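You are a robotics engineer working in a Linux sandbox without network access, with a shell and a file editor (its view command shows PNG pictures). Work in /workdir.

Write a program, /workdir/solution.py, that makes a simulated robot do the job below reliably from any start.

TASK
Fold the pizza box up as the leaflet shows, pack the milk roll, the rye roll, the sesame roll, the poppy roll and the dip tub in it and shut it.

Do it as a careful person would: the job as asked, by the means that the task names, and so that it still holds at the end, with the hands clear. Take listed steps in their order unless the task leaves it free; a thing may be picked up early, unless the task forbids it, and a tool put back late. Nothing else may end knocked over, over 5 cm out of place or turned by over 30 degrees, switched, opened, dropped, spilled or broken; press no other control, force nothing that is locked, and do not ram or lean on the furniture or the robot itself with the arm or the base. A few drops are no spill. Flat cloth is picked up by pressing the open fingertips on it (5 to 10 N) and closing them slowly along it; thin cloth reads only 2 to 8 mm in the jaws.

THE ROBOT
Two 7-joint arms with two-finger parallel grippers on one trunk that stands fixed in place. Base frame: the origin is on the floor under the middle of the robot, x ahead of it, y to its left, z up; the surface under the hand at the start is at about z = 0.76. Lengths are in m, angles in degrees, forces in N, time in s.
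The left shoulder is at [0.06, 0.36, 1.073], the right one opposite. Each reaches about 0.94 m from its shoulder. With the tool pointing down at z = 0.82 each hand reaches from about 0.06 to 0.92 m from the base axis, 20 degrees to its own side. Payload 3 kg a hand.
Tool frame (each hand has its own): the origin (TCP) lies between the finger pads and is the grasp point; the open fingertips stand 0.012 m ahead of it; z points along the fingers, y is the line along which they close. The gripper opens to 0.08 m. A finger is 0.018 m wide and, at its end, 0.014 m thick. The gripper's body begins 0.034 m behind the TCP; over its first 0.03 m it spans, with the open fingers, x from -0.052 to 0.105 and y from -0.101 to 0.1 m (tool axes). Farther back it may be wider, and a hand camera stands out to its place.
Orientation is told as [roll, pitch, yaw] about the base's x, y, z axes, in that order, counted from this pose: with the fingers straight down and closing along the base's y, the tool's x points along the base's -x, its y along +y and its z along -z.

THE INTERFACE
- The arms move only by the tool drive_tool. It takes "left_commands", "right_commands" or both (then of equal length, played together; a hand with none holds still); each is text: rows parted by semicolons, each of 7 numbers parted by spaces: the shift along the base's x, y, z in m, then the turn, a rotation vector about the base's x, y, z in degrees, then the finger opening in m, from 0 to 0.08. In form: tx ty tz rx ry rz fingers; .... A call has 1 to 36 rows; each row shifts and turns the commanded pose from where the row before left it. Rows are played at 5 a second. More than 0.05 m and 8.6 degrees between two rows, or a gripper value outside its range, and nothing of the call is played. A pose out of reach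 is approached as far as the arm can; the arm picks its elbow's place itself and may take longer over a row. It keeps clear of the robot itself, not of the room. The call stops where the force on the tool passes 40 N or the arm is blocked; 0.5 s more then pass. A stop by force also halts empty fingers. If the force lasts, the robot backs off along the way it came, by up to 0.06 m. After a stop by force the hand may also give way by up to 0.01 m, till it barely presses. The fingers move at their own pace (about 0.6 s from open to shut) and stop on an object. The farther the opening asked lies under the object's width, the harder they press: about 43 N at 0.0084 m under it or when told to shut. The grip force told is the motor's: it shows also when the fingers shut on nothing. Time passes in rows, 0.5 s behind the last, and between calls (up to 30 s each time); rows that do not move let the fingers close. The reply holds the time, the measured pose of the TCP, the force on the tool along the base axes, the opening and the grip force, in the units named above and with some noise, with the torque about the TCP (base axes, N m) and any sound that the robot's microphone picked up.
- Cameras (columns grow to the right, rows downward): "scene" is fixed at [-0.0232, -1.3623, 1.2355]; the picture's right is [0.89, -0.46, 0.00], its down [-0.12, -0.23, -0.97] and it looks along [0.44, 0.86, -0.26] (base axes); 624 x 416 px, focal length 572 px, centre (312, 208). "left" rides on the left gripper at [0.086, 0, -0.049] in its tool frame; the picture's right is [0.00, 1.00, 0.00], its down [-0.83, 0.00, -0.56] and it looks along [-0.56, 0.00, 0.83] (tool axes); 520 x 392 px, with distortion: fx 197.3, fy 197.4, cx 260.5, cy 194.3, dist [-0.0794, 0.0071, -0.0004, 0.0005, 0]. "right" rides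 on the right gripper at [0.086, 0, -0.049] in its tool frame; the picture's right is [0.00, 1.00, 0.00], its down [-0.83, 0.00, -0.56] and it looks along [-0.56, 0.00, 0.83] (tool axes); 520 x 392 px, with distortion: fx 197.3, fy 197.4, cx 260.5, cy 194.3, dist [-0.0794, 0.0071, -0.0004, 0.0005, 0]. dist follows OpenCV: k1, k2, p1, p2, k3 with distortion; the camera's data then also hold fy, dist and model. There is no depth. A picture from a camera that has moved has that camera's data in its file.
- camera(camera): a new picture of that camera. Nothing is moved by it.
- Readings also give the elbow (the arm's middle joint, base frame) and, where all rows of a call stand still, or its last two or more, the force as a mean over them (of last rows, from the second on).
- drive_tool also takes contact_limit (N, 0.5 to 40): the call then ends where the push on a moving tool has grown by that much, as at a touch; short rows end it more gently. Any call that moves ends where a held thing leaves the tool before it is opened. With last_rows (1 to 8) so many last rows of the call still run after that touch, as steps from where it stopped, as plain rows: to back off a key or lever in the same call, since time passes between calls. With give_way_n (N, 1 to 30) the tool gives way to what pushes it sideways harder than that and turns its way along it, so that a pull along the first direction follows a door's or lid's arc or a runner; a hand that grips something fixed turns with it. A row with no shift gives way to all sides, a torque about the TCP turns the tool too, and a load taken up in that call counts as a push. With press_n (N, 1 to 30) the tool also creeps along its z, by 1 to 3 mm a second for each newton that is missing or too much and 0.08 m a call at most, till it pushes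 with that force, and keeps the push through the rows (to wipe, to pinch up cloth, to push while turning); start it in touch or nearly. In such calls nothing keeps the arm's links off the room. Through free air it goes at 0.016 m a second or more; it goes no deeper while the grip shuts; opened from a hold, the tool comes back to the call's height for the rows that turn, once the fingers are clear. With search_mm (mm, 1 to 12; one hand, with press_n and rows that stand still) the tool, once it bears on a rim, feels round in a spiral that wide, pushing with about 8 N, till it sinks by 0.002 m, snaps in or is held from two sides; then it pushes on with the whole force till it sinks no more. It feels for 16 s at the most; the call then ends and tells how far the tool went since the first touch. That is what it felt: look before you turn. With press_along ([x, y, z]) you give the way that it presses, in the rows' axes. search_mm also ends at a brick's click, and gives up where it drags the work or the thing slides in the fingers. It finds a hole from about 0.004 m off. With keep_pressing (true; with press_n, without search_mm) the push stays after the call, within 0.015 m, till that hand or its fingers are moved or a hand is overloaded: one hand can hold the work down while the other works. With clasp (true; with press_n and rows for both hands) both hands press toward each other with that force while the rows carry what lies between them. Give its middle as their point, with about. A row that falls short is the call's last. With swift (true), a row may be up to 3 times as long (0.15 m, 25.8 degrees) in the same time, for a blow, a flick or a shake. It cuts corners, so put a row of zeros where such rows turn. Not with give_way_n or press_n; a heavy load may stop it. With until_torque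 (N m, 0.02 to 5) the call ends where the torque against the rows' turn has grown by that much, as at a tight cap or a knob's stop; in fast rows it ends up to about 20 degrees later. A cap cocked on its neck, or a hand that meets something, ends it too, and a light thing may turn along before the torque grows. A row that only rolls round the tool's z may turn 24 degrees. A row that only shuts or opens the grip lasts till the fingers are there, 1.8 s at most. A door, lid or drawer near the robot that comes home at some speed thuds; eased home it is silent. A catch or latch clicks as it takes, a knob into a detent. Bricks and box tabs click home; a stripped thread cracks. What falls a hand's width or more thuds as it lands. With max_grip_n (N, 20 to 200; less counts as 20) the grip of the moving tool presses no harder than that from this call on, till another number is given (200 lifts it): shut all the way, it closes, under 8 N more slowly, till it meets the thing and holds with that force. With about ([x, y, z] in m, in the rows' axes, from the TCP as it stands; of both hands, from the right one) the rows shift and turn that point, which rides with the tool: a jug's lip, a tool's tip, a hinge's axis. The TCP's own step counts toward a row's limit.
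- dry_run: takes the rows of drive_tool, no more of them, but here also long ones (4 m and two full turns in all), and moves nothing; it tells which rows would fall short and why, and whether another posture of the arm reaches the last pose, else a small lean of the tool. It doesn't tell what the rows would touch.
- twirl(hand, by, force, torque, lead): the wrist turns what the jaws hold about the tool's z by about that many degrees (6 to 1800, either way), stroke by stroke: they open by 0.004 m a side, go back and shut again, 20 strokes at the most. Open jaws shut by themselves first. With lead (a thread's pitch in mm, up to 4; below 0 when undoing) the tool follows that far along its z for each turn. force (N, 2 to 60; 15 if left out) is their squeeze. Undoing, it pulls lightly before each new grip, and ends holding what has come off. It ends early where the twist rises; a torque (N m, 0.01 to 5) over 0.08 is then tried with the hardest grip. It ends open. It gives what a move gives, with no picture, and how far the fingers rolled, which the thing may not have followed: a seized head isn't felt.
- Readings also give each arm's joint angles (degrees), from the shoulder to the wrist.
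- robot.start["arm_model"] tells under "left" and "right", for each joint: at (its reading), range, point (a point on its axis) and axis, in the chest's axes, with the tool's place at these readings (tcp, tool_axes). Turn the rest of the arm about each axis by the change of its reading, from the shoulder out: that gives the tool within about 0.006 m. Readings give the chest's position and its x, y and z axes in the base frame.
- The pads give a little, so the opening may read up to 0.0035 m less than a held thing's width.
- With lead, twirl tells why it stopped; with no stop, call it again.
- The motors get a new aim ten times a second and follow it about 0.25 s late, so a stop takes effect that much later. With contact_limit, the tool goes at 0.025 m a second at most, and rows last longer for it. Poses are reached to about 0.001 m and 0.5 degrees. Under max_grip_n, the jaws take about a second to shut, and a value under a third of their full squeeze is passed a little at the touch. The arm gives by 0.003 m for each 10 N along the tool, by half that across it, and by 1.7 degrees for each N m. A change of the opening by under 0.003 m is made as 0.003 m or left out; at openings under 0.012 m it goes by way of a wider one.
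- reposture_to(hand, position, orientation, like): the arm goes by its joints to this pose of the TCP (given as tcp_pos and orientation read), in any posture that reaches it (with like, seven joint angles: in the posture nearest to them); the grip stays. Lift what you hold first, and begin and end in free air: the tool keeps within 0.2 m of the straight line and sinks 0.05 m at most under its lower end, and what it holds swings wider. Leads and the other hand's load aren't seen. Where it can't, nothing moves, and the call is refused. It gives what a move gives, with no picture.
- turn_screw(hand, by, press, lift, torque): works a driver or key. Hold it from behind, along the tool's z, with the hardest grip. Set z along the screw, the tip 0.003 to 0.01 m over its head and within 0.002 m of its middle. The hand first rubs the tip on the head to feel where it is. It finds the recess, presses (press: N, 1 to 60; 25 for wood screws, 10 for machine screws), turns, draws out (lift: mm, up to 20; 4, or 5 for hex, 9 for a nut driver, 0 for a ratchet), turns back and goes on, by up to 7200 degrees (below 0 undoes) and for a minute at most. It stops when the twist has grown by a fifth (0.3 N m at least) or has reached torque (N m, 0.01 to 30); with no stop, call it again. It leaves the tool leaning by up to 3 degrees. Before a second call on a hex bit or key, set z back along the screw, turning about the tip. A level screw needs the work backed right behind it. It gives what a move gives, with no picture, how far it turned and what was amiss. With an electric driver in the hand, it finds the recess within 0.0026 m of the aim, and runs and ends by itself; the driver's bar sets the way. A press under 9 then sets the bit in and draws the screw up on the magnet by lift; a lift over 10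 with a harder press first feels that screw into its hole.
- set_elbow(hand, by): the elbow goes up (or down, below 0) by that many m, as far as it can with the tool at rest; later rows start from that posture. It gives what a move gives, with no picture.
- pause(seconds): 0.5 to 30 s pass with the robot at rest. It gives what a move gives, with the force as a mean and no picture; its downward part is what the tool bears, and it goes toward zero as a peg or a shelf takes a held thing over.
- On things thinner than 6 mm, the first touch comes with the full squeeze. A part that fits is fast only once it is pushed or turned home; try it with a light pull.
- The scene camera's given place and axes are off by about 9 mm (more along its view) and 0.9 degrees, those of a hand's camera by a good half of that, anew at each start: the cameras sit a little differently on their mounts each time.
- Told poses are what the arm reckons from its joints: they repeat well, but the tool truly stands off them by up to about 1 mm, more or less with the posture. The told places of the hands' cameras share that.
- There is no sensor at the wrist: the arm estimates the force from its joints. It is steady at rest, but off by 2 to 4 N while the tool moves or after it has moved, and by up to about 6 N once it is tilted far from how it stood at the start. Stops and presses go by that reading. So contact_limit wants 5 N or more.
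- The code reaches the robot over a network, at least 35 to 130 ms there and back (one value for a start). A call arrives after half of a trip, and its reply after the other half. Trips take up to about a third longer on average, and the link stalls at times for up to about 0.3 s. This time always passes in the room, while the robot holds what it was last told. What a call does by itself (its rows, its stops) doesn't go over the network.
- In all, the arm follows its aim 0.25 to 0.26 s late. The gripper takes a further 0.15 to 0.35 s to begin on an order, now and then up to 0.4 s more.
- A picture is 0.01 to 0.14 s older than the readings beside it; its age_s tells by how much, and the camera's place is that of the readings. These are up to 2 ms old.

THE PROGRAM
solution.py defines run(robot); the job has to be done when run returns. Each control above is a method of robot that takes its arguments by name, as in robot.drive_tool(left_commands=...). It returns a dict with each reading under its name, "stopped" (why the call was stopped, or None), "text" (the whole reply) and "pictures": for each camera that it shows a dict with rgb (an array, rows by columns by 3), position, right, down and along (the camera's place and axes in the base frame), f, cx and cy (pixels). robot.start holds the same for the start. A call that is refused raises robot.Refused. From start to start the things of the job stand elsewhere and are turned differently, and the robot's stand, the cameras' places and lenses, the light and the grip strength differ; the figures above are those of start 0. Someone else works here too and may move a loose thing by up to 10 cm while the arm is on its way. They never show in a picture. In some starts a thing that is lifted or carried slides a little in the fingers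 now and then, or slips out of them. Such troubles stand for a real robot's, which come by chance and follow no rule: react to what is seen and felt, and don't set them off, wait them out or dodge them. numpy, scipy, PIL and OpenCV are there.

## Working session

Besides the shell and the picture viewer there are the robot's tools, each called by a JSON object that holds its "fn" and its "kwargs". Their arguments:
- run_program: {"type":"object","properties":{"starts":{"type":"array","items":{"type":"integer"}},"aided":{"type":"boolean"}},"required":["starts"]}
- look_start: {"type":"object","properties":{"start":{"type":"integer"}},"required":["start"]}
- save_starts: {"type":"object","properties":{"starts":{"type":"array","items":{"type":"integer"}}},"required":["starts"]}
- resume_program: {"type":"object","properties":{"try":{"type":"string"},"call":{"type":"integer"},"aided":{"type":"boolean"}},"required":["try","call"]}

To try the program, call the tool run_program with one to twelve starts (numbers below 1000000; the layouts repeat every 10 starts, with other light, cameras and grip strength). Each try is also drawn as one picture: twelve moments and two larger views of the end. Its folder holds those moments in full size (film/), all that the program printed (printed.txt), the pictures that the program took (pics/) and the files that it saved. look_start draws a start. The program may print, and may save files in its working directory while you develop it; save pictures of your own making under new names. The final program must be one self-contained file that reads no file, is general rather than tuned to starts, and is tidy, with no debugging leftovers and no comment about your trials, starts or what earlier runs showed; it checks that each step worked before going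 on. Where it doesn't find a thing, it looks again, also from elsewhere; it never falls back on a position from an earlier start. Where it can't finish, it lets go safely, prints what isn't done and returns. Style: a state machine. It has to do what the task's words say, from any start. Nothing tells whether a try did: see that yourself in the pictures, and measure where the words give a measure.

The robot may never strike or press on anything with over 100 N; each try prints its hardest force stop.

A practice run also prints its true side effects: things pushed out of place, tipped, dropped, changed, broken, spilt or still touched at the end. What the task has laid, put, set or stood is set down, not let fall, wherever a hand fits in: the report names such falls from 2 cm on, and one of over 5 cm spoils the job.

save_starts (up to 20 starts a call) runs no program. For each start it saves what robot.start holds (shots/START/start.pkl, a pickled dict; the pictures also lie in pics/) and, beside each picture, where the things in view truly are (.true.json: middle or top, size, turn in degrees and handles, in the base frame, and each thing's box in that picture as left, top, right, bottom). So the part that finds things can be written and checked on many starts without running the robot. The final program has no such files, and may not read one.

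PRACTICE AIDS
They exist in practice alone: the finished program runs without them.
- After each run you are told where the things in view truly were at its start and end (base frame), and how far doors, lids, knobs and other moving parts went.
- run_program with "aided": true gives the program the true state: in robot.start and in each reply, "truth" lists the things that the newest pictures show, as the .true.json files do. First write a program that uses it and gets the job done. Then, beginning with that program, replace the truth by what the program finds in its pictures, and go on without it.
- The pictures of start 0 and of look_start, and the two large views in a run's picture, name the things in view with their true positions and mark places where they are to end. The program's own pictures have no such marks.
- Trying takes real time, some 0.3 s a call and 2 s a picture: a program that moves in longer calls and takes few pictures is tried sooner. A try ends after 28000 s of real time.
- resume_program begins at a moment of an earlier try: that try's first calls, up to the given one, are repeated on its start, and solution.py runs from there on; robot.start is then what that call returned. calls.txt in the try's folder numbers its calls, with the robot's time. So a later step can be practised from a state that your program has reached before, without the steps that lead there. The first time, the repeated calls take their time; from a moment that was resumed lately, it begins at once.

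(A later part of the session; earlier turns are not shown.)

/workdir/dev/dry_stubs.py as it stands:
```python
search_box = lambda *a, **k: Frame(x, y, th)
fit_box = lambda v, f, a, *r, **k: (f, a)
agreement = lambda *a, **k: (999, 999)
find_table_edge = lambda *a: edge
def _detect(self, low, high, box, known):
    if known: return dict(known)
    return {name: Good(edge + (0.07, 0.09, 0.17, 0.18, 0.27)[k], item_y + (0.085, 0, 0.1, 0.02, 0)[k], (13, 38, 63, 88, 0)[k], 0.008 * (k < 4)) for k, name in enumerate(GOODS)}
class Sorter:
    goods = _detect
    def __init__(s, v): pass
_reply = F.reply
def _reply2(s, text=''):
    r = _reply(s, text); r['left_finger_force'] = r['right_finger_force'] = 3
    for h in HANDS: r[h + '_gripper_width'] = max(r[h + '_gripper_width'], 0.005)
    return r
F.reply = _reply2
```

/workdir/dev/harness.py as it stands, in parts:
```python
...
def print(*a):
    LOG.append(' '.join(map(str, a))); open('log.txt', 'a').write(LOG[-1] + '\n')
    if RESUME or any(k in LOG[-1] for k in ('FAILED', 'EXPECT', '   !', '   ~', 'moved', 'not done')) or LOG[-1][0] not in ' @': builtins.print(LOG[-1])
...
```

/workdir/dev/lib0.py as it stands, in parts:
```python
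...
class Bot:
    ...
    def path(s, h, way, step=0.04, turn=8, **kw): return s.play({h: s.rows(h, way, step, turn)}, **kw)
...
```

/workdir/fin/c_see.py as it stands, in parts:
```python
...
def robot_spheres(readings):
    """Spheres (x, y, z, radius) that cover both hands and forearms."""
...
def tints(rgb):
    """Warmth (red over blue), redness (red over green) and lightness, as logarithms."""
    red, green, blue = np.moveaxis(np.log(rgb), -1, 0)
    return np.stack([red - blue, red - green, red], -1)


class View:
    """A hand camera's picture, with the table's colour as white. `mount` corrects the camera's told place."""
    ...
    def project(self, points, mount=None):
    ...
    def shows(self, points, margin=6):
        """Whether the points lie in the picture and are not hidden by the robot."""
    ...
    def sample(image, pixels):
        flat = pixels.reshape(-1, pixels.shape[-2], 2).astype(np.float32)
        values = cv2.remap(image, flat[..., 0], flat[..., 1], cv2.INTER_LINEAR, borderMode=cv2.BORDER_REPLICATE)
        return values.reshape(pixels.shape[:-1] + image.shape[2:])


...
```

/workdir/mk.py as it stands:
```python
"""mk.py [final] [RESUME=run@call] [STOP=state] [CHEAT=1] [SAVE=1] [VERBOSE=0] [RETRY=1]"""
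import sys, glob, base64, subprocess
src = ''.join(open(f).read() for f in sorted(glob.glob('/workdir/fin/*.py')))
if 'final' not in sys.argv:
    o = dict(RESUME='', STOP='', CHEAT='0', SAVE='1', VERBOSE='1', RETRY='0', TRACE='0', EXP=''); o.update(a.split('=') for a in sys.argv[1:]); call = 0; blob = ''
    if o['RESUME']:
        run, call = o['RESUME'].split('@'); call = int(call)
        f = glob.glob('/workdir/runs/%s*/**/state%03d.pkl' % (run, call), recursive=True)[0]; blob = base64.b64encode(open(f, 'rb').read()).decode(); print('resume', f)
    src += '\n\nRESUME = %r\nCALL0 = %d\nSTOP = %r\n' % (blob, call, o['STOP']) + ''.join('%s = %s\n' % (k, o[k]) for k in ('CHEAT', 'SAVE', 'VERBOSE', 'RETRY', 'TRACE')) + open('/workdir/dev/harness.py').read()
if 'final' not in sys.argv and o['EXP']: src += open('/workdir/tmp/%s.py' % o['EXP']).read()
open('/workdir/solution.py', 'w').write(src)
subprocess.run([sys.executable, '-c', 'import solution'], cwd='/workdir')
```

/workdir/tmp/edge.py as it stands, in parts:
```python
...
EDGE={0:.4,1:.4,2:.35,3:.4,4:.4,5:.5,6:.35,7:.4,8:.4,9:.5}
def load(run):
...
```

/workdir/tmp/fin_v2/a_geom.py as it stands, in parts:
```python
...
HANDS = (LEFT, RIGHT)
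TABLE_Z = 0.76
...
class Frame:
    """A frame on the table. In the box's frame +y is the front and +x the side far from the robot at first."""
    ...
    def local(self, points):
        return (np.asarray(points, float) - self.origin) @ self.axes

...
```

{"fn": "save_starts", "kwargs": {"starts": [3060,3061,3062,3063,3064,3065,3066,3067,3068,3069,3070,3071,3072,3073,3074,3075,3076,3077,3078,3079]}}

```text
shots/3060: start.pkl, pics/000_scene.true.json, pics/000_right.true.json, pics/000_left.true.json
shots/3061: start.pkl, pics/000_scene.true.json, pics/000_right.true.json, pics/000_left.true.json
shots/3062: start.pkl, pics/000_scene.true.json, pics/000_right.true.json, pics/000_left.true.json
shots/3063: start.pkl, pics/000_scene.true.json, pics/000_right.true.json, pics/000_left.true.json
shots/3064: start.pkl, pics/000_scene.true.json, pics/000_right.true.json, pics/000_left.true.json
shots/3065: start.pkl, pics/000_scene.true.json, pics/000_right.true.json, pics/000_left.true.json
shots/3066: start.pkl, pics/000_scene.true.json, pics/000_right.true.json, pics/000_left.true.json
shots/3067: start.pkl, pics/000_scene.true.json, pics/000_right.true.json, pics/000_left.true.json
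shots/3068: start.pkl, pics/000_scene.true.json, pics/000_right.true.json, pics/000_left.true.json
shots/3069: start.pkl, pics/000_scene.true.json, pics/000_right.true.json, pics/000_left.true.json
shots/3070: start.pkl, pics/000_scene.true.json, pics/000_right.true.json, pics/000_left.true.json
shots/3071: start.pkl, pics/000_scene.true.json, pics/000_right.true.json, pics/000_left.true.json
shots/3072: start.pkl, pics/000_scene.true.json, pics/000_right.true.json, pics/000_left.true.json
shots/3073: start.pkl, pics/000_scene.true.json, pics/000_right.true.json, pics/000_left.true.json
shots/3074: start.pkl, pics/000_scene.true.json, pics/000_right.true.json, pics/000_left.true.json
shots/3075: start.pkl, pics/000_scene.true.json, pics/000_right.true.json, pics/000_left.true.json
shots/3076: start.pkl, pics/000_scene.true.json, pics/000_right.true.json, pics/000_left.true.json
shots/3077: start.pkl, pics/000_scene.true.json, pics/000_right.true.json, pics/000_left.true.json
shots/3078: start.pkl, pics/000_scene.true.json, pics/000_right.true.json, pics/000_left.true.json
shots/3079: start.pkl, pics/000_scene.true.json, pics/000_right.true.json, pics/000_left.true.json
```

{"fn": "save_starts", "kwargs": {"starts": [3080,3081,3082,3083,3084,3085,3086,3087,3088,3089,3090,3091,3092,3093,3094,3095,3096,3097,3098,3099]}}

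```text
shots/3080: start.pkl, pics/000_scene.true.json, pics/000_right.true.json, pics/000_left.true.json
shots/3081: start.pkl, pics/000_scene.true.json, pics/000_right.true.json, pics/000_left.true.json
shots/3082: start.pkl, pics/000_scene.true.json, pics/000_right.true.json, pics/000_left.true.json
shots/3083: start.pkl, pics/000_scene.true.json, pics/000_right.true.json, pics/000_left.true.json
shots/3084: start.pkl, pics/000_scene.true.json, pics/000_right.true.json, pics/000_left.true.json
shots/3085: start.pkl, pics/000_scene.true.json, pics/000_right.true.json, pics/000_left.true.json
shots/3086: start.pkl, pics/000_scene.true.json, pics/000_right.true.json, pics/000_left.true.json
shots/3087: start.pkl, pics/000_scene.true.json, pics/000_right.true.json, pics/000_left.true.json
shots/3088: start.pkl, pics/000_scene.true.json, pics/000_right.true.json, pics/000_left.true.json
shots/3089: start.pkl, pics/000_scene.true.json, pics/000_right.true.json, pics/000_left.true.json
shots/3090: start.pkl, pics/000_scene.true.json, pics/000_right.true.json, pics/000_left.true.json
shots/3091: start.pkl, pics/000_scene.true.json, pics/000_right.true.json, pics/000_left.true.json
shots/3092: start.pkl, pics/000_scene.true.json, pics/000_right.true.json, pics/000_left.true.json
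shots/3093: start.pkl, pics/000_scene.true.json, pics/000_right.true.json, pics/000_left.true.json
shots/3094: start.pkl, pics/000_scene.true.json, pics/000_right.true.json, pics/000_left.true.json
shots/3095: start.pkl, pics/000_scene.true.json, pics/000_right.true.json, pics/000_left.true.json
shots/3096: start.pkl, pics/000_scene.true.json, pics/000_right.true.json, pics/000_left.true.json
shots/3097: start.pkl, pics/000_scene.true.json, pics/000_right.true.json, pics/000_left.true.json
shots/3098: start.pkl, pics/000_scene.true.json, pics/000_right.true.json, pics/000_left.true.json
shots/3099: start.pkl, pics/000_scene.true.json, pics/000_right.true.json, pics/000_left.true.json
```

```bash
cd /workdir; sed -i 's/0.005)$/0.0055)/' dev/dry_stubs.py; python dev/dry.py 06; python - <<'EOF'
from PIL import Image, ImageDraw
W,H=156,118
sheet=Image.new('RGB',(W*10,H*10))
for i in range(100):
    im=Image.open(f'/workdir/shots/{3000+i}/pics/000_left.png').resize((W,H)); ImageDraw.Draw(im).text((2,H-12),str(3000+i),fill='blue')
    sheet.paste(im,(i%10*W,i//10*H))
sheet.save('/workdir/tmp/v.png')
EOF
```

```text
== layout 0
inner_wall   | gap=-3(hand/hand inner_wall+48)
lock_tabs    | gap=7(hand/hand look+8<lock_tabs+23)
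time 745.2000000000188
== layout 6
inner_wall   | gap=-3(hand/hand inner_wall+48)
lock_tabs    | gap=7(hand/hand look+8<lock_tabs+23)
flap         | ml=8(j4 flap+13)
time 760.2000000000215
```

View /workdir/tmp/v.png

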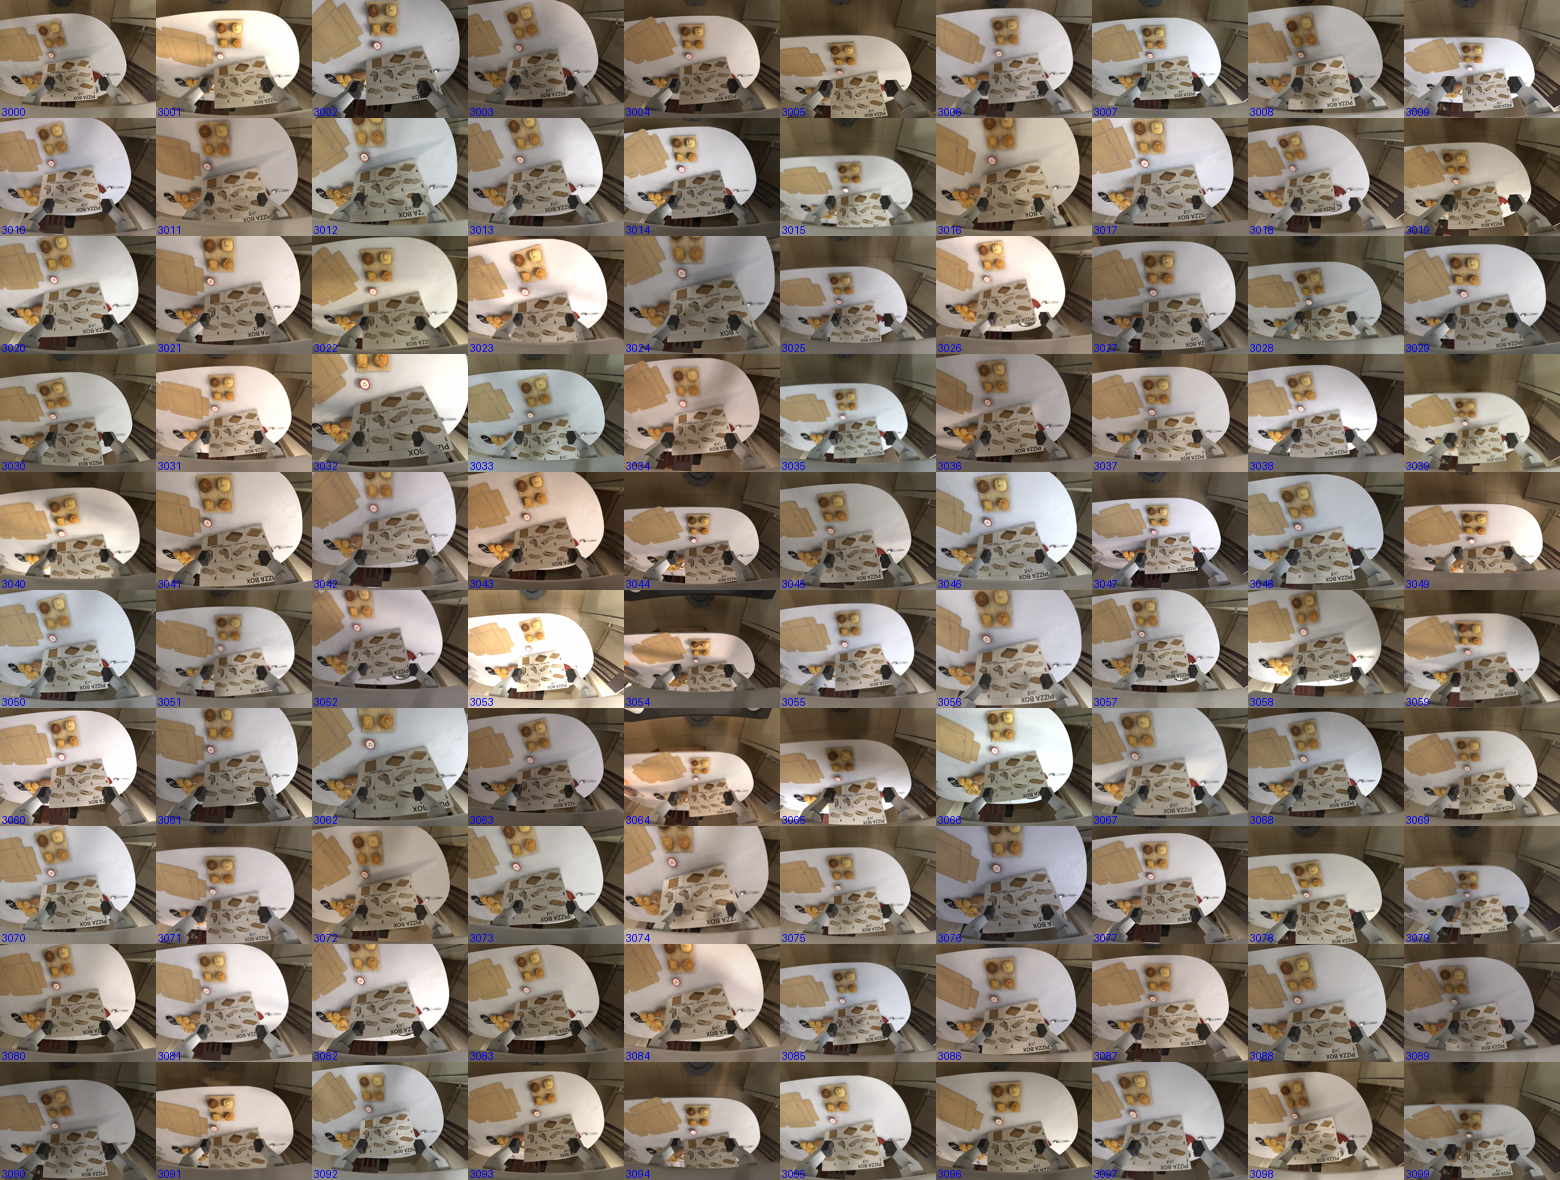

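```bash
cd /workdir; cat > tmp/light.py <<'EOF'
import sys; sys.path.insert(0,'/workdir/tmp')
from edge import *
import pickle
LAY = [(.604,-.255,2),(.627,-.153,-15),(.549,-.22,23),(.608,-.288,9),(.563,-.32,16),(.717,-.247,4),(.552,-.187,-30),(.586,-.151,9.3),(.614,-.148,5),(.676,-.15,15)]
rows=[]
for n in list(range(3000,3100)):
    s=pickle.load(open(f'/workdir/shots/{n}/start.pkl','rb')); sp=robot_spheres(s); F=Frame(*LAY[n%10]); e=EDGE[n%10]; r={'n':n}
    g=np.stack(np.meshgrid(np.arange(e+.02,e+.3,.01),np.arange(-.6,-.03,.01),[TABLE_Z]),-1).reshape(-1,3); l=F.local(g)
    off=(np.abs(l[:,0])>.17)|(l[:,1]>.24)|(l[:,1]<-.41); on=(np.abs(l[:,0])<.12)&(l[:,1]<.13)&(l[:,1]>-.3)
    for h in HANDS:
        v=View(h,s['pictures'][h],sp,np.zeros(6),e); raw=s['pictures'][h]['rgb'].astype(np.float32); ok=v.shows(g)
        t=v.sample(v.rgb,v.project(g[off&ok])[None])[0]; c=v.sample(v.rgb,v.project(g[on&ok])[None])[0] if (on&ok).sum()>20 else None
        tr=v.sample(raw,v.project(g[off&ok])[None])[0]
        r[h[0]+'clip']=(raw[:260].min(2)>250).mean(); r[h[0]+'dark']=-np.median(tr)
        r[h[0]+'twarm']=np.percentile(tints(t)[:,0],93); r[h[0]+'range']=np.log(np.percentile(t[:,2],95)/np.percentile(t[:,2],8))
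        if c is not None: r[h[0]+'cwarm']=-np.percentile(tints(c)[:,0],10)
        gray=raw.mean(2); hp=np.abs(gray-cv2.medianBlur(gray,3)); r[h[0]+'noise']=np.mean(np.minimum(hp,6)[60:200])/np.median(gray[60:200])
        r[h[0]+'blur']=-np.percentile(np.abs(cv2.Laplacian(cv2.GaussianBlur(gray,(0,0),.7),-1)),99.5)/np.percentile(gray,90)
    rows.append(r)
for k in sorted({k for r in rows for k in r}-{'n'}):
    R=sorted([r for r in rows if k in r],key=lambda r:-r[k]); print(k,'med %.3f'%R[len(R)//2][k],[(r['n'],round(float(r[k]),3)) for r in R[:5]])
EOF
python tmp/light.py
```

```text
Traceback (most recent call last):
  File "/workdir/tmp/light.py", line 12, in <module>
    t=v.sample(v.rgb,v.project(g[off&ok])[None])[0]; c=v.sample(v.rgb,v.project(g[on&ok])[None])[0] if (on&ok).sum()>20 else None
      ~~~~~~~~^^^^^^^^^^^^^^^^^^^^^^^^^^^^^^^^^^
  File "<string>", line 308, in sample
ValueError: cannot reshape array of size 0 into shape (0,2)
```

```bash
cd /workdir; sed -i 's/^        t=v.sample(v.rgb,v.project(g\[off/        if (off\&ok).sum()<10: continue\n&/' tmp/light.py; python tmp/light.py
```

```text
lblur med -0.192 [(3015, -0.112), (3040, -0.12), (3039, -0.124), (3006, -0.127), (3059, -0.127)]
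lclip med 0.000 [(3053, 0.264), (3060, 0.085), (3001, 0.079), (3023, 0.066), (3066, 0.051)]
lcwarm med -0.473 [(3054, -0.415), (3065, -0.419), (3050, -0.421), (3040, -0.43), (3095, -0.434)]
ldark med -169.551 [(3090, -129.645), (3036, -133.647), (3068, -133.763), (3024, -133.886), (3004, -139.118)]
lnoise med 0.006 [(3094, 0.016), (3005, 0.012), (3090, 0.011), (3068, 0.011), (3008, 0.011)]
lrange med 0.070 [(3014, 1.527), (3044, 1.367), (3034, 1.218), (3084, 1.02), (3064, 0.959)]
ltwarm med 0.045 [(3034, 0.941), (3014, 0.771), (3084, 0.671), (3044, 0.64), (3074, 0.587)]
rblur med -0.179 [(3074, -0.098), (3054, -0.112), (3099, -0.116), (3039, -0.118), (3067, -0.121)]
rclip med 0.000 [(3050, 0.07), (3060, 0.04), (3029, 0.02), (3046, 0.019), (3010, 0.015)]
rcwarm med -0.458 [(3036, -0.371), (3067, -0.376), (3047, -0.394), (3096, -0.408), (3059, -0.41)]
rdark med -153.233 [(3088, -106.682), (3036, -113.312), (3066, -118.0), (3020, -120.146), (3086, -120.484)]
rnoise med 0.006 [(3004, 0.011), (3092, 0.011), (3036, 0.011), (3021, 0.01), (3086, 0.01)]
rrange med 0.152 [(3014, 1.194), (3094, 1.031), (3004, 1.003), (3054, 0.781), (3034, 0.735)]
rtwarm med 0.037 [(3074, 0.402), (3084, 0.392), (3094, 0.335), (3064, 0.319), (3014, 0.284)]
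```

```bash
cd /workdir
python mk.py RETRY=1 VERBOSE=0; df -h /workdir | tail -1
```

```text
/dev/vda        252G  6.7G   75G   9% /
```

{"fn": "run_program", "kwargs": {"starts": [2028,3053,3060,3054,3064,3036,3090,3094,3067,3084,3015,3088], "aided": true}}

```text
start 2028: the program ran to its end; ended at 793 s after 433 calls; force stops 0; side effects: none; picture: runs/115_start2028/film.png
truly, at the start (base frame, m): pizza box middle [0.614, -0.149, 0.761], turned -175.0 degrees; milk roll middle [0.479, 0.215, 0.782], turned -83.0 degrees; pizza box inside top [0.614, -0.15, 0.763], turned -175.0 degrees; rye roll middle [0.49, 0.132, 0.781], turned -58.0 degrees; sesame roll middle [0.564, 0.226, 0.781], turned -33.0 degrees; poppy roll middle [0.575, 0.143, 0.781], turned -8.0 degrees; dip tub middle [0.668, 0.147, 0.773], turned -91.0 degrees; pizza box right side middle [0.496, -0.158, 0.761], turned to 0.0 degrees (shut 90.0, open 0.0); pizza box right front ear middle [0.486, -0.036, 0.761], turned to -0.0 degrees (shut 90.0, open 0.0); pizza box front wall middle [0.603, -0.026, 0.761], turned to -0.0 degrees (shut 90.0, open 0.0); pizza box wall top middle [0.601, 0.004, 0.761], turned to -0.0 degrees (shut 90.0, open 0.0); pizza box inner wall middle [0.599, 0.033, 0.761], turned to -0.0 degrees (shut 90.0, open 0.0); pizza box right back ear middle [0.506, -0.28, 0.761], turned to 0.0 degrees (shut 90.0, open 0.0); pizza box back wall middle [0.624, -0.271, 0.761], turned to -0.0 degrees (shut 90.0, open 0.0); bread board middle [0.527, 0.179, 0.764], turned -83.0 degrees; pizza box left side middle [0.731, -0.139, 0.761], turned to 0.0 degrees (shut 90.0, open 0.0)
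truly, at the end (base frame, m): pizza box wall top middle [0.515, -0.013, 0.815], turned to 87.8 degrees (shut 90.0, open 0.0); pizza box lid middle [0.515, -0.113, 0.814], turned to 92.8 degrees (shut 90.0, open 0.0); pizza box lid flap middle [0.515, -0.021, 0.791], turned to 87.0 degrees (shut 90.0, open 0.0); pizza box inner wall middle [0.515, -0.017, 0.789], turned to 91.4 degrees (shut 90.0, open 0.0); pizza box front wall middle [0.515, -0.009, 0.788], turned to 89.5 degrees (shut 90.0, open 0.0); pizza box right lid wing middle [0.429, -0.11, 0.793], turned to 90.9 degrees (shut 90.0, open 0.0); pizza box right side middle [0.424, -0.106, 0.788], turned to 89.6 degrees (shut 90.0, open 0.0); pizza box left side middle [0.607, -0.106, 0.788], turned to 89.8 degrees (shut 90.0, open 0.0); pizza box back wall middle [0.515, -0.204, 0.788], turned to 87.6 degrees (shut 90.0, open 0.0); pizza box right back ear middle [0.453, -0.2, 0.788], turned to 89.5 degrees (shut 90.0, open 0.0); bread board middle [0.527, 0.179, 0.764], turned -83.0 degrees
truly, parts that move: pizza box right side turns from 90 (shut) to 0 (open) degrees: 0 at the start, 0 to 155.5 on the way, 89.6 at the end; pizza box right front ear turns from 90 (shut) to 0 (open) degrees: -0 at the start, -53.1 to 162.4 on the way, 89.6 at the end; pizza box front wall turns from 90 (shut) to 0 (open) degrees: -0 at the start, -0.3 to 90.5 on the way, 89.5 at the end; pizza box wall top turns from 90 (shut) to 0 (open) degrees: -0 at the start, -0 to 97.8 on the way, 87.8 at the end; pizza box inner wall turns from 90 (shut) to 0 (open) degrees: -0 at the start, -0 to 109.4 on the way, 91.4 at the end; pizza box right back ear turns from 90 (shut) to 0 (open) degrees: 0 at the start, -60.5 to 161.1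 on the way, 89.5 at the end; pizza box back wall turns from 90 (shut) to 0 (open) degrees: -0 at the start, -1.3 to 90.5 on the way, 87.6 at the end; pizza box left side turns from 90 (shut) to 0 (open) degrees: 0 at the start, -0.1 to 156.5 on the way, 89.8 at the end

start 3053: the program ran to its end; ended at 815 s after 423 calls; force stops 0; side effects: none; picture: runs/115_start3053/film.png
truly, at the start (base frame, m): pizza box middle [0.608, -0.288, 0.761], turned -171.0 degrees; milk roll middle [0.47, 0.145, 0.782], turned -77.0 degrees; pizza box inside top [0.608, -0.29, 0.763], turned -171.0 degrees; rye roll middle [0.488, 0.063, 0.781], turned -52.0 degrees; sesame roll middle [0.554, 0.164, 0.781], turned -27.0 degrees; poppy roll middle [0.572, 0.082, 0.781], turned -2.0 degrees; dip tub middle [0.671, 0.062, 0.773], turned -99.0 degrees; pizza box right side middle [0.491, -0.307, 0.761], turned to 0.0 degrees (shut 90.0, open 0.0); pizza box right front ear middle [0.472, -0.186, 0.761], turned to -0.0 degrees (shut 90.0, open 0.0); bread board middle [0.521, 0.114, 0.764], turned -77.0 degrees; pizza box front wall middle [0.588, -0.166, 0.761], turned to -0.0 degrees (shut 90.0, open 0.0); pizza box wall top middle [0.583, -0.137, 0.761], turned to -0.0 degrees (shut 90.0, open 0.0); pizza box inner wall middle [0.579, -0.108, 0.761], turned to -0.0 degrees (shut 90.0, open 0.0); pizza box right back ear middle [0.511, -0.428, 0.761], turned to 0.0 degrees (shut 90.0, open 0.0); pizza box back wall middle [0.628, -0.41, 0.761], turned to -0.0 degrees (shut 90.0, open 0.0)
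truly, at the end (base frame, m): milk roll middle [0.47, 0.145, 0.782], turned -77.0 degrees; pizza box wall top middle [0.52, -0.021, 0.815], turned to 86.5 degrees (shut 90.0, open 0.0); pizza box lid middle [0.52, -0.122, 0.814], turned to 92.9 degrees (shut 90.0, open 0.0); pizza box lid flap middle [0.52, -0.03, 0.791], turned to 86.9 degrees (shut 90.0, open 0.0); pizza box inner wall middle [0.52, -0.025, 0.789], turned to 92.7 degrees (shut 90.0, open 0.0); pizza box front wall middle [0.52, -0.018, 0.788], turned to 89.5 degrees (shut 90.0, open 0.0); pizza box right lid wing middle [0.437, -0.119, 0.793], turned to 100.0 degrees (shut 90.0, open 0.0); pizza box right side middle [0.429, -0.115, 0.788], turned to 89.8 degrees (shut 90.0, open 0.0); pizza box left side middle [0.612, -0.114, 0.788], turned to 90.0 degrees (shut 90.0, open 0.0); pizza box back wall middle [0.521, -0.213, 0.788], turned to 87.7 degrees (shut 90.0, open 0.0); bread board middle [0.521, 0.114, 0.764], turned -77.0 degrees; pizza box leaflet middle [0.84, 0.181, 0.893], turned -81.0 degrees
truly, parts that move: pizza box right side turns from 90 (shut) to 0 (open) degrees: 0 at the start, 0 to 155.4 on the way, 89.8 at the end; pizza box right front ear turns from 90 (shut) to 0 (open) degrees: -0 at the start, -52.8 to 162.2 on the way, 89.6 at the end; pizza box front wall turns from 90 (shut) to 0 (open) degrees: -0 at the start, -0.5 to 90.5 on the way, 89.5 at the end; pizza box wall top turns from 90 (shut) to 0 (open) degrees: -0 at the start, -0 to 97.6 on the way, 86.5 at the end; pizza box inner wall turns from 90 (shut) to 0 (open) degrees: -0 at the start, -0 to 113.4 on the way, 92.7 at the end; pizza box right back ear turns from 90 (shut) to 0 (open) degrees: 0 at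 the start, -60.2 to 161.3 on the way, 89.5 at the end; pizza box back wall turns from 90 (shut) to 0 (open) degrees: -0 at the start, -0.3 to 90.5 on the way, 87.7 at the end; pizza box left front ear turns from 90 (shut) to 0 (open) degrees: -0 at the start, -63.9 to 163.2 on the way, 89.6 at the end
   moved milk roll [-106.   67.] 0.008 hand z 0.12
   moved milk roll [-102.   63.] 0.008 hand z 0.05
   moved milk roll [ 11. 292.] 0.008 hand z 0.125
   moved poppy roll [-307. -471.] 0.003 hand z 0.12

start 3060: the program ran to its end; ended at 817 s after 436 calls; force stops 0; side effects: none; picture: runs/115_start3060/film.png
truly, at the start (base frame, m): pizza box middle [0.604, -0.255, 0.761], turned -178.0 degrees; milk roll middle [0.475, 0.112, 0.782], turned -80.0 degrees; pizza box inside top [0.604, -0.256, 0.763], turned -178.0 degrees; rye roll middle [0.489, 0.03, 0.781], turned -55.0 degrees; sesame roll middle [0.56, 0.127, 0.781], turned -30.0 degrees; poppy roll middle [0.574, 0.044, 0.781], turned -5.0 degrees; dip tub middle [0.669, 0.04, 0.773], turned -88.0 degrees; bread board middle [0.525, 0.078, 0.764], turned -80.0 degrees; pizza box leaflet middle [0.829, 0.158, 0.893], turned -79.0 degrees; pizza box right side middle [0.486, -0.258, 0.761], turned to 0.0 degrees (shut 90.0, open 0.0); pizza box right back ear middle [0.49, -0.381, 0.761], turned to 0.0 degrees (shut 90.0, open 0.0); pizza box right front ear middle [0.482, -0.136, 0.761], turned to -0.0 degrees (shut 90.0, open 0.0); pizza box inner wall middle [0.598, -0.072, 0.761], turned to -0.0 degrees (shut 90.0, open 0.0); pizza box back wall middle [0.608, -0.378, 0.761], turned to -0.0 degrees (shut 90.0, open 0.0); pizza box front wall middle [0.6, -0.131, 0.761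], turned to -0.0 degrees (shut 90.0, open 0.0)
truly, at the end (base frame, m): pizza box wall top middle [0.518, -0.054, 0.815], turned to 88.3 degrees (shut 90.0, open 0.0); pizza box lid middle [0.518, -0.155, 0.813], turned to 93.2 degrees (shut 90.0, open 0.0); pizza box lid flap middle [0.518, -0.063, 0.79], turned to 86.6 degrees (shut 90.0, open 0.0); pizza box inner wall middle [0.518, -0.058, 0.789], turned to 90.9 degrees (shut 90.0, open 0.0); pizza box front wall middle [0.518, -0.051, 0.788], turned to 89.5 degrees (shut 90.0, open 0.0); pizza box right lid wing middle [0.432, -0.152, 0.792], turned to 92.8 degrees (shut 90.0, open 0.0); pizza box right side middle [0.426, -0.148, 0.788], turned to 89.8 degrees (shut 90.0, open 0.0); pizza box left lid wing middle [0.604, -0.152, 0.792], turned to 92.0 degrees (shut 90.0, open 0.0); pizza box left side middle [0.609, -0.148, 0.788], turned to 89.7 degrees (shut 90.0, open 0.0); pizza box back wall middle [0.518, -0.246, 0.788], turned to 87.7 degrees (shut 90.0, open 0.0); bread board middle [0.525, 0.078, 0.764], turned -80.0 degrees; pizza box leaflet middle [0.829, 0.158, 0.893], turned -79.0 degrees
truly, parts that move: pizza box right side turns from 90 (shut) to 0 (open) degrees: 0 at the start, 0 to 155.2 on the way, 89.8 at the end; pizza box right back ear turns from 90 (shut) to 0 (open) degrees: 0 at the start, -59.5 to 162.2 on the way, 89.5 at the end; pizza box right front ear turns from 90 (shut) to 0 (open) degrees: -0 at the start, -52.5 to 163 on the way, 89.6 at the end; pizza box inner wall turns from 90 (shut) to 0 (open) degrees: -0 at the start, -0 to 109.1 on the way, 90.9 at the end; pizza box back wall turns from 90 (shut) to 0 (open) degrees: -0 at the start, -1 to 90.5 on the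 way, 87.7 at the end; pizza box front wall turns from 90 (shut) to 0 (open) degrees: -0 at the start, -0.5 to 90.5 on the way, 89.5 at the end; pizza box wall top turns from 90 (shut) to 0 (open) degrees: -0 at the start, -0 to 97.6 on the way, 88.3 at the end; pizza box left side turns from 90 (shut) to 0 (open) degrees: 0 at the start, -0.1 to 156.6 on the way, 89.7 at the end

start 3054: the program ran to its end; ended at 814 s after 425 calls; force stops 0; side effects: none; picture: runs/115_start3054/film.png
truly, at the start (base frame, m): pizza box middle [0.563, -0.32, 0.761], turned -164.0 degrees; milk roll middle [0.487, 0.072, 0.782], turned -90.0 degrees; pizza box inside top [0.564, -0.322, 0.763], turned -164.0 degrees; rye roll middle [0.487, -0.012, 0.781], turned -65.0 degrees; sesame roll middle [0.573, 0.072, 0.781], turned -40.0 degrees; poppy roll middle [0.573, -0.012, 0.781], turned -15.0 degrees; dip tub middle [0.666, -0.012, 0.773], turned -77.0 degrees; pizza box right side middle [0.449, -0.352, 0.761], turned to 0.0 degrees (shut 90.0, open 0.0); pizza box right front ear middle [0.417, -0.234, 0.761], turned to -0.0 degrees (shut 90.0, open 0.0); pizza box front wall middle [0.53, -0.201, 0.761], turned to -0.0 degrees (shut 90.0, open 0.0); pizza box right back ear middle [0.482, -0.47, 0.761], turned to 0.0 degrees (shut 90.0, open 0.0); pizza box back wall middle [0.596, -0.439, 0.761], turned to -0.0 degrees (shut 90.0, open 0.0); pizza box wall top middle [0.522, -0.173, 0.761], turned to -0.0 degrees (shut 90.0, open 0.0); pizza box left side middle [0.677, -0.288, 0.761], turned to 0.0 degrees (shut 90.0, open 0.0); pizza box inner wall middle [0.514, -0.144, 0.761], turned to 0.0 degrees (shut 90.0, open 0.0); pizza box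 left front ear middle [0.644, -0.17, 0.761], turned to -0.0 degrees (shut 90.0, open 0.0)
truly, at the end (base frame, m): pizza box wall top middle [0.517, -0.083, 0.815], turned to 88.0 degrees (shut 90.0, open 0.0); pizza box lid middle [0.517, -0.184, 0.814], turned to 92.7 degrees (shut 90.0, open 0.0); pizza box lid flap middle [0.517, -0.092, 0.791], turned to 87.0 degrees (shut 90.0, open 0.0); pizza box inner wall middle [0.517, -0.087, 0.789], turned to 91.2 degrees (shut 90.0, open 0.0); pizza box front wall middle [0.517, -0.08, 0.788], turned to 89.5 degrees (shut 90.0, open 0.0); pizza box right side middle [0.426, -0.177, 0.788], turned to 89.8 degrees (shut 90.0, open 0.0); pizza box left side middle [0.609, -0.177, 0.788], turned to 90.2 degrees (shut 90.0, open 0.0); pizza box back wall middle [0.517, -0.274, 0.788], turned to 87.7 degrees (shut 90.0, open 0.0); bread board middle [0.53, 0.03, 0.764], turned -90.0 degrees; pizza box leaflet middle [0.83, 0.11, 0.893], turned -75.0 degrees
truly, parts that move: pizza box right side turns from 90 (shut) to 0 (open) degrees: 0 at the start, 0 to 155.3 on the way, 89.8 at the end; pizza box right front ear turns from 90 (shut) to 0 (open) degrees: -0 at the start, -52.4 to 162.3 on the way, 89.6 at the end; pizza box front wall turns from 90 (shut) to 0 (open) degrees: -0 at the start, -0.3 to 90.5 on the way, 89.5 at the end; pizza box right back ear turns from 90 (shut) to 0 (open) degrees: 0 at the start, -59.8 to 163.6 on the way, 89.5 at the end; pizza box back wall turns from 90 (shut) to 0 (open) degrees: -0 at the start, -0.1 to 90.5 on the way, 87.7 at the end; pizza box wall top turns from 90 (shut) to 0 (open) degrees: -0 at the start, -0 to 97.2 on the way, 88 at the end; pizza box left side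 turns from 90 (shut) to 0 (open) degrees: 0 at the start, -0.1 to 156.6 on the way, 90.2 at the end; pizza box inner wall turns from 90 (shut) to 0 (open) degrees: 0 at the start, 0 to 110.3 on the way, 91.2 at the end

start 3064: the program ran to its end; ended at 825 s after 450 calls; force stops 0; side effects: none; picture: runs/115_start3064/film.png
truly, at the start (base frame, m): pizza box middle [0.563, -0.32, 0.761], turned -164.0 degrees; milk roll middle [0.487, 0.072, 0.782], turned -90.0 degrees; pizza box inside top [0.564, -0.322, 0.763], turned -164.0 degrees; rye roll middle [0.487, -0.012, 0.781], turned -65.0 degrees; sesame roll middle [0.573, 0.072, 0.781], turned -40.0 degrees; poppy roll middle [0.573, -0.012, 0.781], turned -15.0 degrees; dip tub middle [0.666, -0.011, 0.773], turned -77.0 degrees; pizza box right side middle [0.449, -0.352, 0.761], turned to 0.0 degrees (shut 90.0, open 0.0); pizza box right back ear middle [0.483, -0.47, 0.761], turned to 0.0 degrees (shut 90.0, open 0.0); pizza box right front ear middle [0.417, -0.234, 0.761], turned to -0.0 degrees (shut 90.0, open 0.0); pizza box back wall middle [0.596, -0.439, 0.761], turned to -0.0 degrees (shut 90.0, open 0.0); pizza box front wall middle [0.53, -0.201, 0.761], turned to -0.0 degrees (shut 90.0, open 0.0); pizza box wall top middle [0.522, -0.172, 0.761], turned to -0.0 degrees (shut 90.0, open 0.0); pizza box inner wall middle [0.514, -0.144, 0.761], turned to 0.0 degrees (shut 90.0, open 0.0); bread board middle [0.53, 0.03, 0.764], turned -90.0 degrees; pizza box left side middle [0.677, -0.288, 0.761], turned to 0.0 degrees (shut 90.0, open 0.0)
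truly, at the end (base frame, m): pizza box wall top middle [0.517, -0.096, 0.815], turned to 87.8 degrees (shut 90.0, open 0.0); pizza box lid middle [0.517, -0.197, 0.814], turned to 92.9 degrees (shut 90.0, open 0.0); pizza box lid flap middle [0.517, -0.104, 0.791], turned to 86.8 degrees (shut 90.0, open 0.0); pizza box inner wall middle [0.517, -0.1, 0.789], turned to 91.4 degrees (shut 90.0, open 0.0); pizza box front wall middle [0.517, -0.093, 0.788], turned to 89.5 degrees (shut 90.0, open 0.0); pizza box right lid wing middle [0.431, -0.194, 0.793], turned to 91.3 degrees (shut 90.0, open 0.0); pizza box right side middle [0.426, -0.19, 0.788], turned to 89.8 degrees (shut 90.0, open 0.0); pizza box left side middle [0.609, -0.189, 0.788], turned to 89.8 degrees (shut 90.0, open 0.0); pizza box back wall middle [0.518, -0.287, 0.788], turned to 87.6 degrees (shut 90.0, open 0.0); bread board middle [0.53, 0.03, 0.764], turned -90.0 degrees; pizza box leaflet middle [0.83, 0.11, 0.893], turned -75.0 degrees
truly, parts that move: pizza box right side turns from 90 (shut) to 0 (open) degrees: 0 at the start, 0 to 155.3 on the way, 89.8 at the end; pizza box right back ear turns from 90 (shut) to 0 (open) degrees: 0 at the start, -60 to 163.1 on the way, 89.5 at the end; pizza box right front ear turns from 90 (shut) to 0 (open) degrees: -0 at the start, -52.5 to 161.9 on the way, 89.6 at the end; pizza box back wall turns from 90 (shut) to 0 (open) degrees: -0 at the start, -0.1 to 90.5 on the way, 87.6 at the end; pizza box front wall turns from 90 (shut) to 0 (open) degrees: -0 at the start, -0.4 to 90.5 on the way, 89.5 at the end; pizza box wall top turns from 90 (shut) to 0 (open) degrees: -0 at the start, -0 to 97.6 on the way, 87.8 at the end; pizza box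 inner wall turns from 90 (shut) to 0 (open) degrees: 0 at the start, 0 to 109.4 on the way, 91.4 at the end; pizza box left side turns from 90 (shut) to 0 (open) degrees: 0 at the start, -0.1 to 156.6 on the way, 89.8 at the end

start 3036: the program ran to its end; ended at 865 s after 444 calls; force stops 0; side effects: none; picture: runs/115_start3036/film.png
truly, at the start (base frame, m): pizza box middle [0.552, -0.188, 0.761], turned 150.0 degrees; milk roll middle [0.435, 0.242, 0.782], turned -88.0 degrees; pizza box inside top [0.551, -0.189, 0.763], turned 150.0 degrees; rye roll middle [0.439, 0.158, 0.781], turned -63.0 degrees; sesame roll middle [0.521, 0.245, 0.781], turned -38.0 degrees; poppy roll middle [0.525, 0.162, 0.781], turned -13.0 degrees; dip tub middle [0.625, 0.14, 0.773], turned -90.0 degrees; pizza box left side middle [0.655, -0.246, 0.761], turned to 0.0 degrees (shut 90.0, open 0.0); pizza box leaflet middle [0.78, 0.26, 0.893], turned -75.0 degrees; pizza box left back ear middle [0.594, -0.352, 0.761], turned to 0.0 degrees (shut 90.0, open 0.0); bread board middle [0.48, 0.202, 0.764], turned -88.0 degrees; pizza box back wall middle [0.491, -0.295, 0.761], turned to -0.0 degrees (shut 90.0, open 0.0); pizza box left front ear middle [0.715, -0.139, 0.761], turned to -0.0 degrees (shut 90.0, open 0.0); pizza box front wall middle [0.613, -0.08, 0.761], turned to -0.0 degrees (shut 90.0, open 0.0); pizza box left lid wing middle [0.525, -0.454, 0.761], turned to 0.0 degrees (shut 90.0, open 0.0); pizza box wall top middle [0.628, -0.054, 0.761], turned to -0.0 degrees (shut 90.0, open 0.0)
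truly, at the end (base frame, m): pizza box wall top middle [0.506, -0.011, 0.815], turned to 87.2 degrees (shut 90.0, open 0.0); pizza box lid middle [0.506, -0.111, 0.814], turned to 92.8 degrees (shut 90.0, open 0.0); pizza box lid flap middle [0.506, -0.019, 0.791], turned to 87.0 degrees (shut 90.0, open 0.0); pizza box inner wall middle [0.506, -0.014, 0.789], turned to 92.0 degrees (shut 90.0, open 0.0); pizza box front wall middle [0.506, -0.007, 0.788], turned to 89.5 degrees (shut 90.0, open 0.0); pizza box right lid wing middle [0.42, -0.108, 0.793], turned to 92.4 degrees (shut 90.0, open 0.0); pizza box right side middle [0.415, -0.104, 0.788], turned to 89.7 degrees (shut 90.0, open 0.0); pizza box left side middle [0.598, -0.104, 0.788], turned to 89.7 degrees (shut 90.0, open 0.0); pizza box back wall middle [0.507, -0.202, 0.788], turned to 87.6 degrees (shut 90.0, open 0.0); bread board middle [0.48, 0.202, 0.764], turned -88.0 degrees; pizza box leaflet middle [0.78, 0.26, 0.893], turned -75.0 degrees
truly, parts that move: pizza box left side turns from 90 (shut) to 0 (open) degrees: 0 at the start, -0.1 to 156.6 on the way, 89.7 at the end; pizza box left back ear turns from 90 (shut) to 0 (open) degrees: 0 at the start, -55.1 to 162 on the way, 89.5 at the end; pizza box back wall turns from 90 (shut) to 0 (open) degrees: -0 at the start, -1.3 to 90.5 on the way, 87.6 at the end; pizza box left front ear turns from 90 (shut) to 0 (open) degrees: -0 at the start, -64 to 163.1 on the way, 89.6 at the end; pizza box front wall turns from 90 (shut) to 0 (open) degrees: -0 at the start, -0.3 to 90.4 on the way, 89.5 at the end; pizza box left lid wing turns from 90 (shut) to 0 (open) degrees: 0 at the start, 0 to 172 on the way, 91.9 at the end; pizza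 box wall top turns from 90 (shut) to 0 (open) degrees: -0 at the start, -0 to 97.5 on the way, 87.2 at the end; pizza box right side turns from 90 (shut) to 0 (open) degrees: 0 at the start, 0 to 155.4 on the way, 89.7 at the end

start 3090: the program ran to its end; ended at 796 s after 430 calls; force stops 0; side effects: none; picture: runs/115_start3090/film.png
truly, at the start (base frame, m): pizza box middle [0.604, -0.255, 0.761], turned -178.0 degrees; milk roll middle [0.475, 0.112, 0.782], turned -80.0 degrees; pizza box inside top [0.604, -0.256, 0.763], turned -178.0 degrees; rye roll middle [0.489, 0.03, 0.781], turned -55.0 degrees; sesame roll middle [0.56, 0.127, 0.781], turned -30.0 degrees; poppy roll middle [0.574, 0.044, 0.781], turned -5.0 degrees; dip tub middle [0.669, 0.04, 0.773], turned -88.0 degrees; bread board middle [0.525, 0.078, 0.764], turned -80.0 degrees; pizza box back wall middle [0.608, -0.378, 0.761], turned to -0.0 degrees (shut 90.0, open 0.0); pizza box right back ear middle [0.49, -0.381, 0.761], turned to 0.0 degrees (shut 90.0, open 0.0); pizza box right side middle [0.486, -0.258, 0.761], turned to 0.0 degrees (shut 90.0, open 0.0); pizza box left back ear middle [0.726, -0.373, 0.761], turned to 0.0 degrees (shut 90.0, open 0.0); pizza box left side middle [0.722, -0.251, 0.761], turned to 0.0 degrees (shut 90.0, open 0.0); pizza box lid middle [0.612, -0.496, 0.761], turned to 0.0 degrees (shut 90.0, open 0.0); pizza box leaflet middle [0.829, 0.158, 0.893], turned -79.0 degrees; pizza box right lid wing middle [0.504, -0.503, 0.761], turned to 0.0 degrees (shut 90.0, open 0.0)
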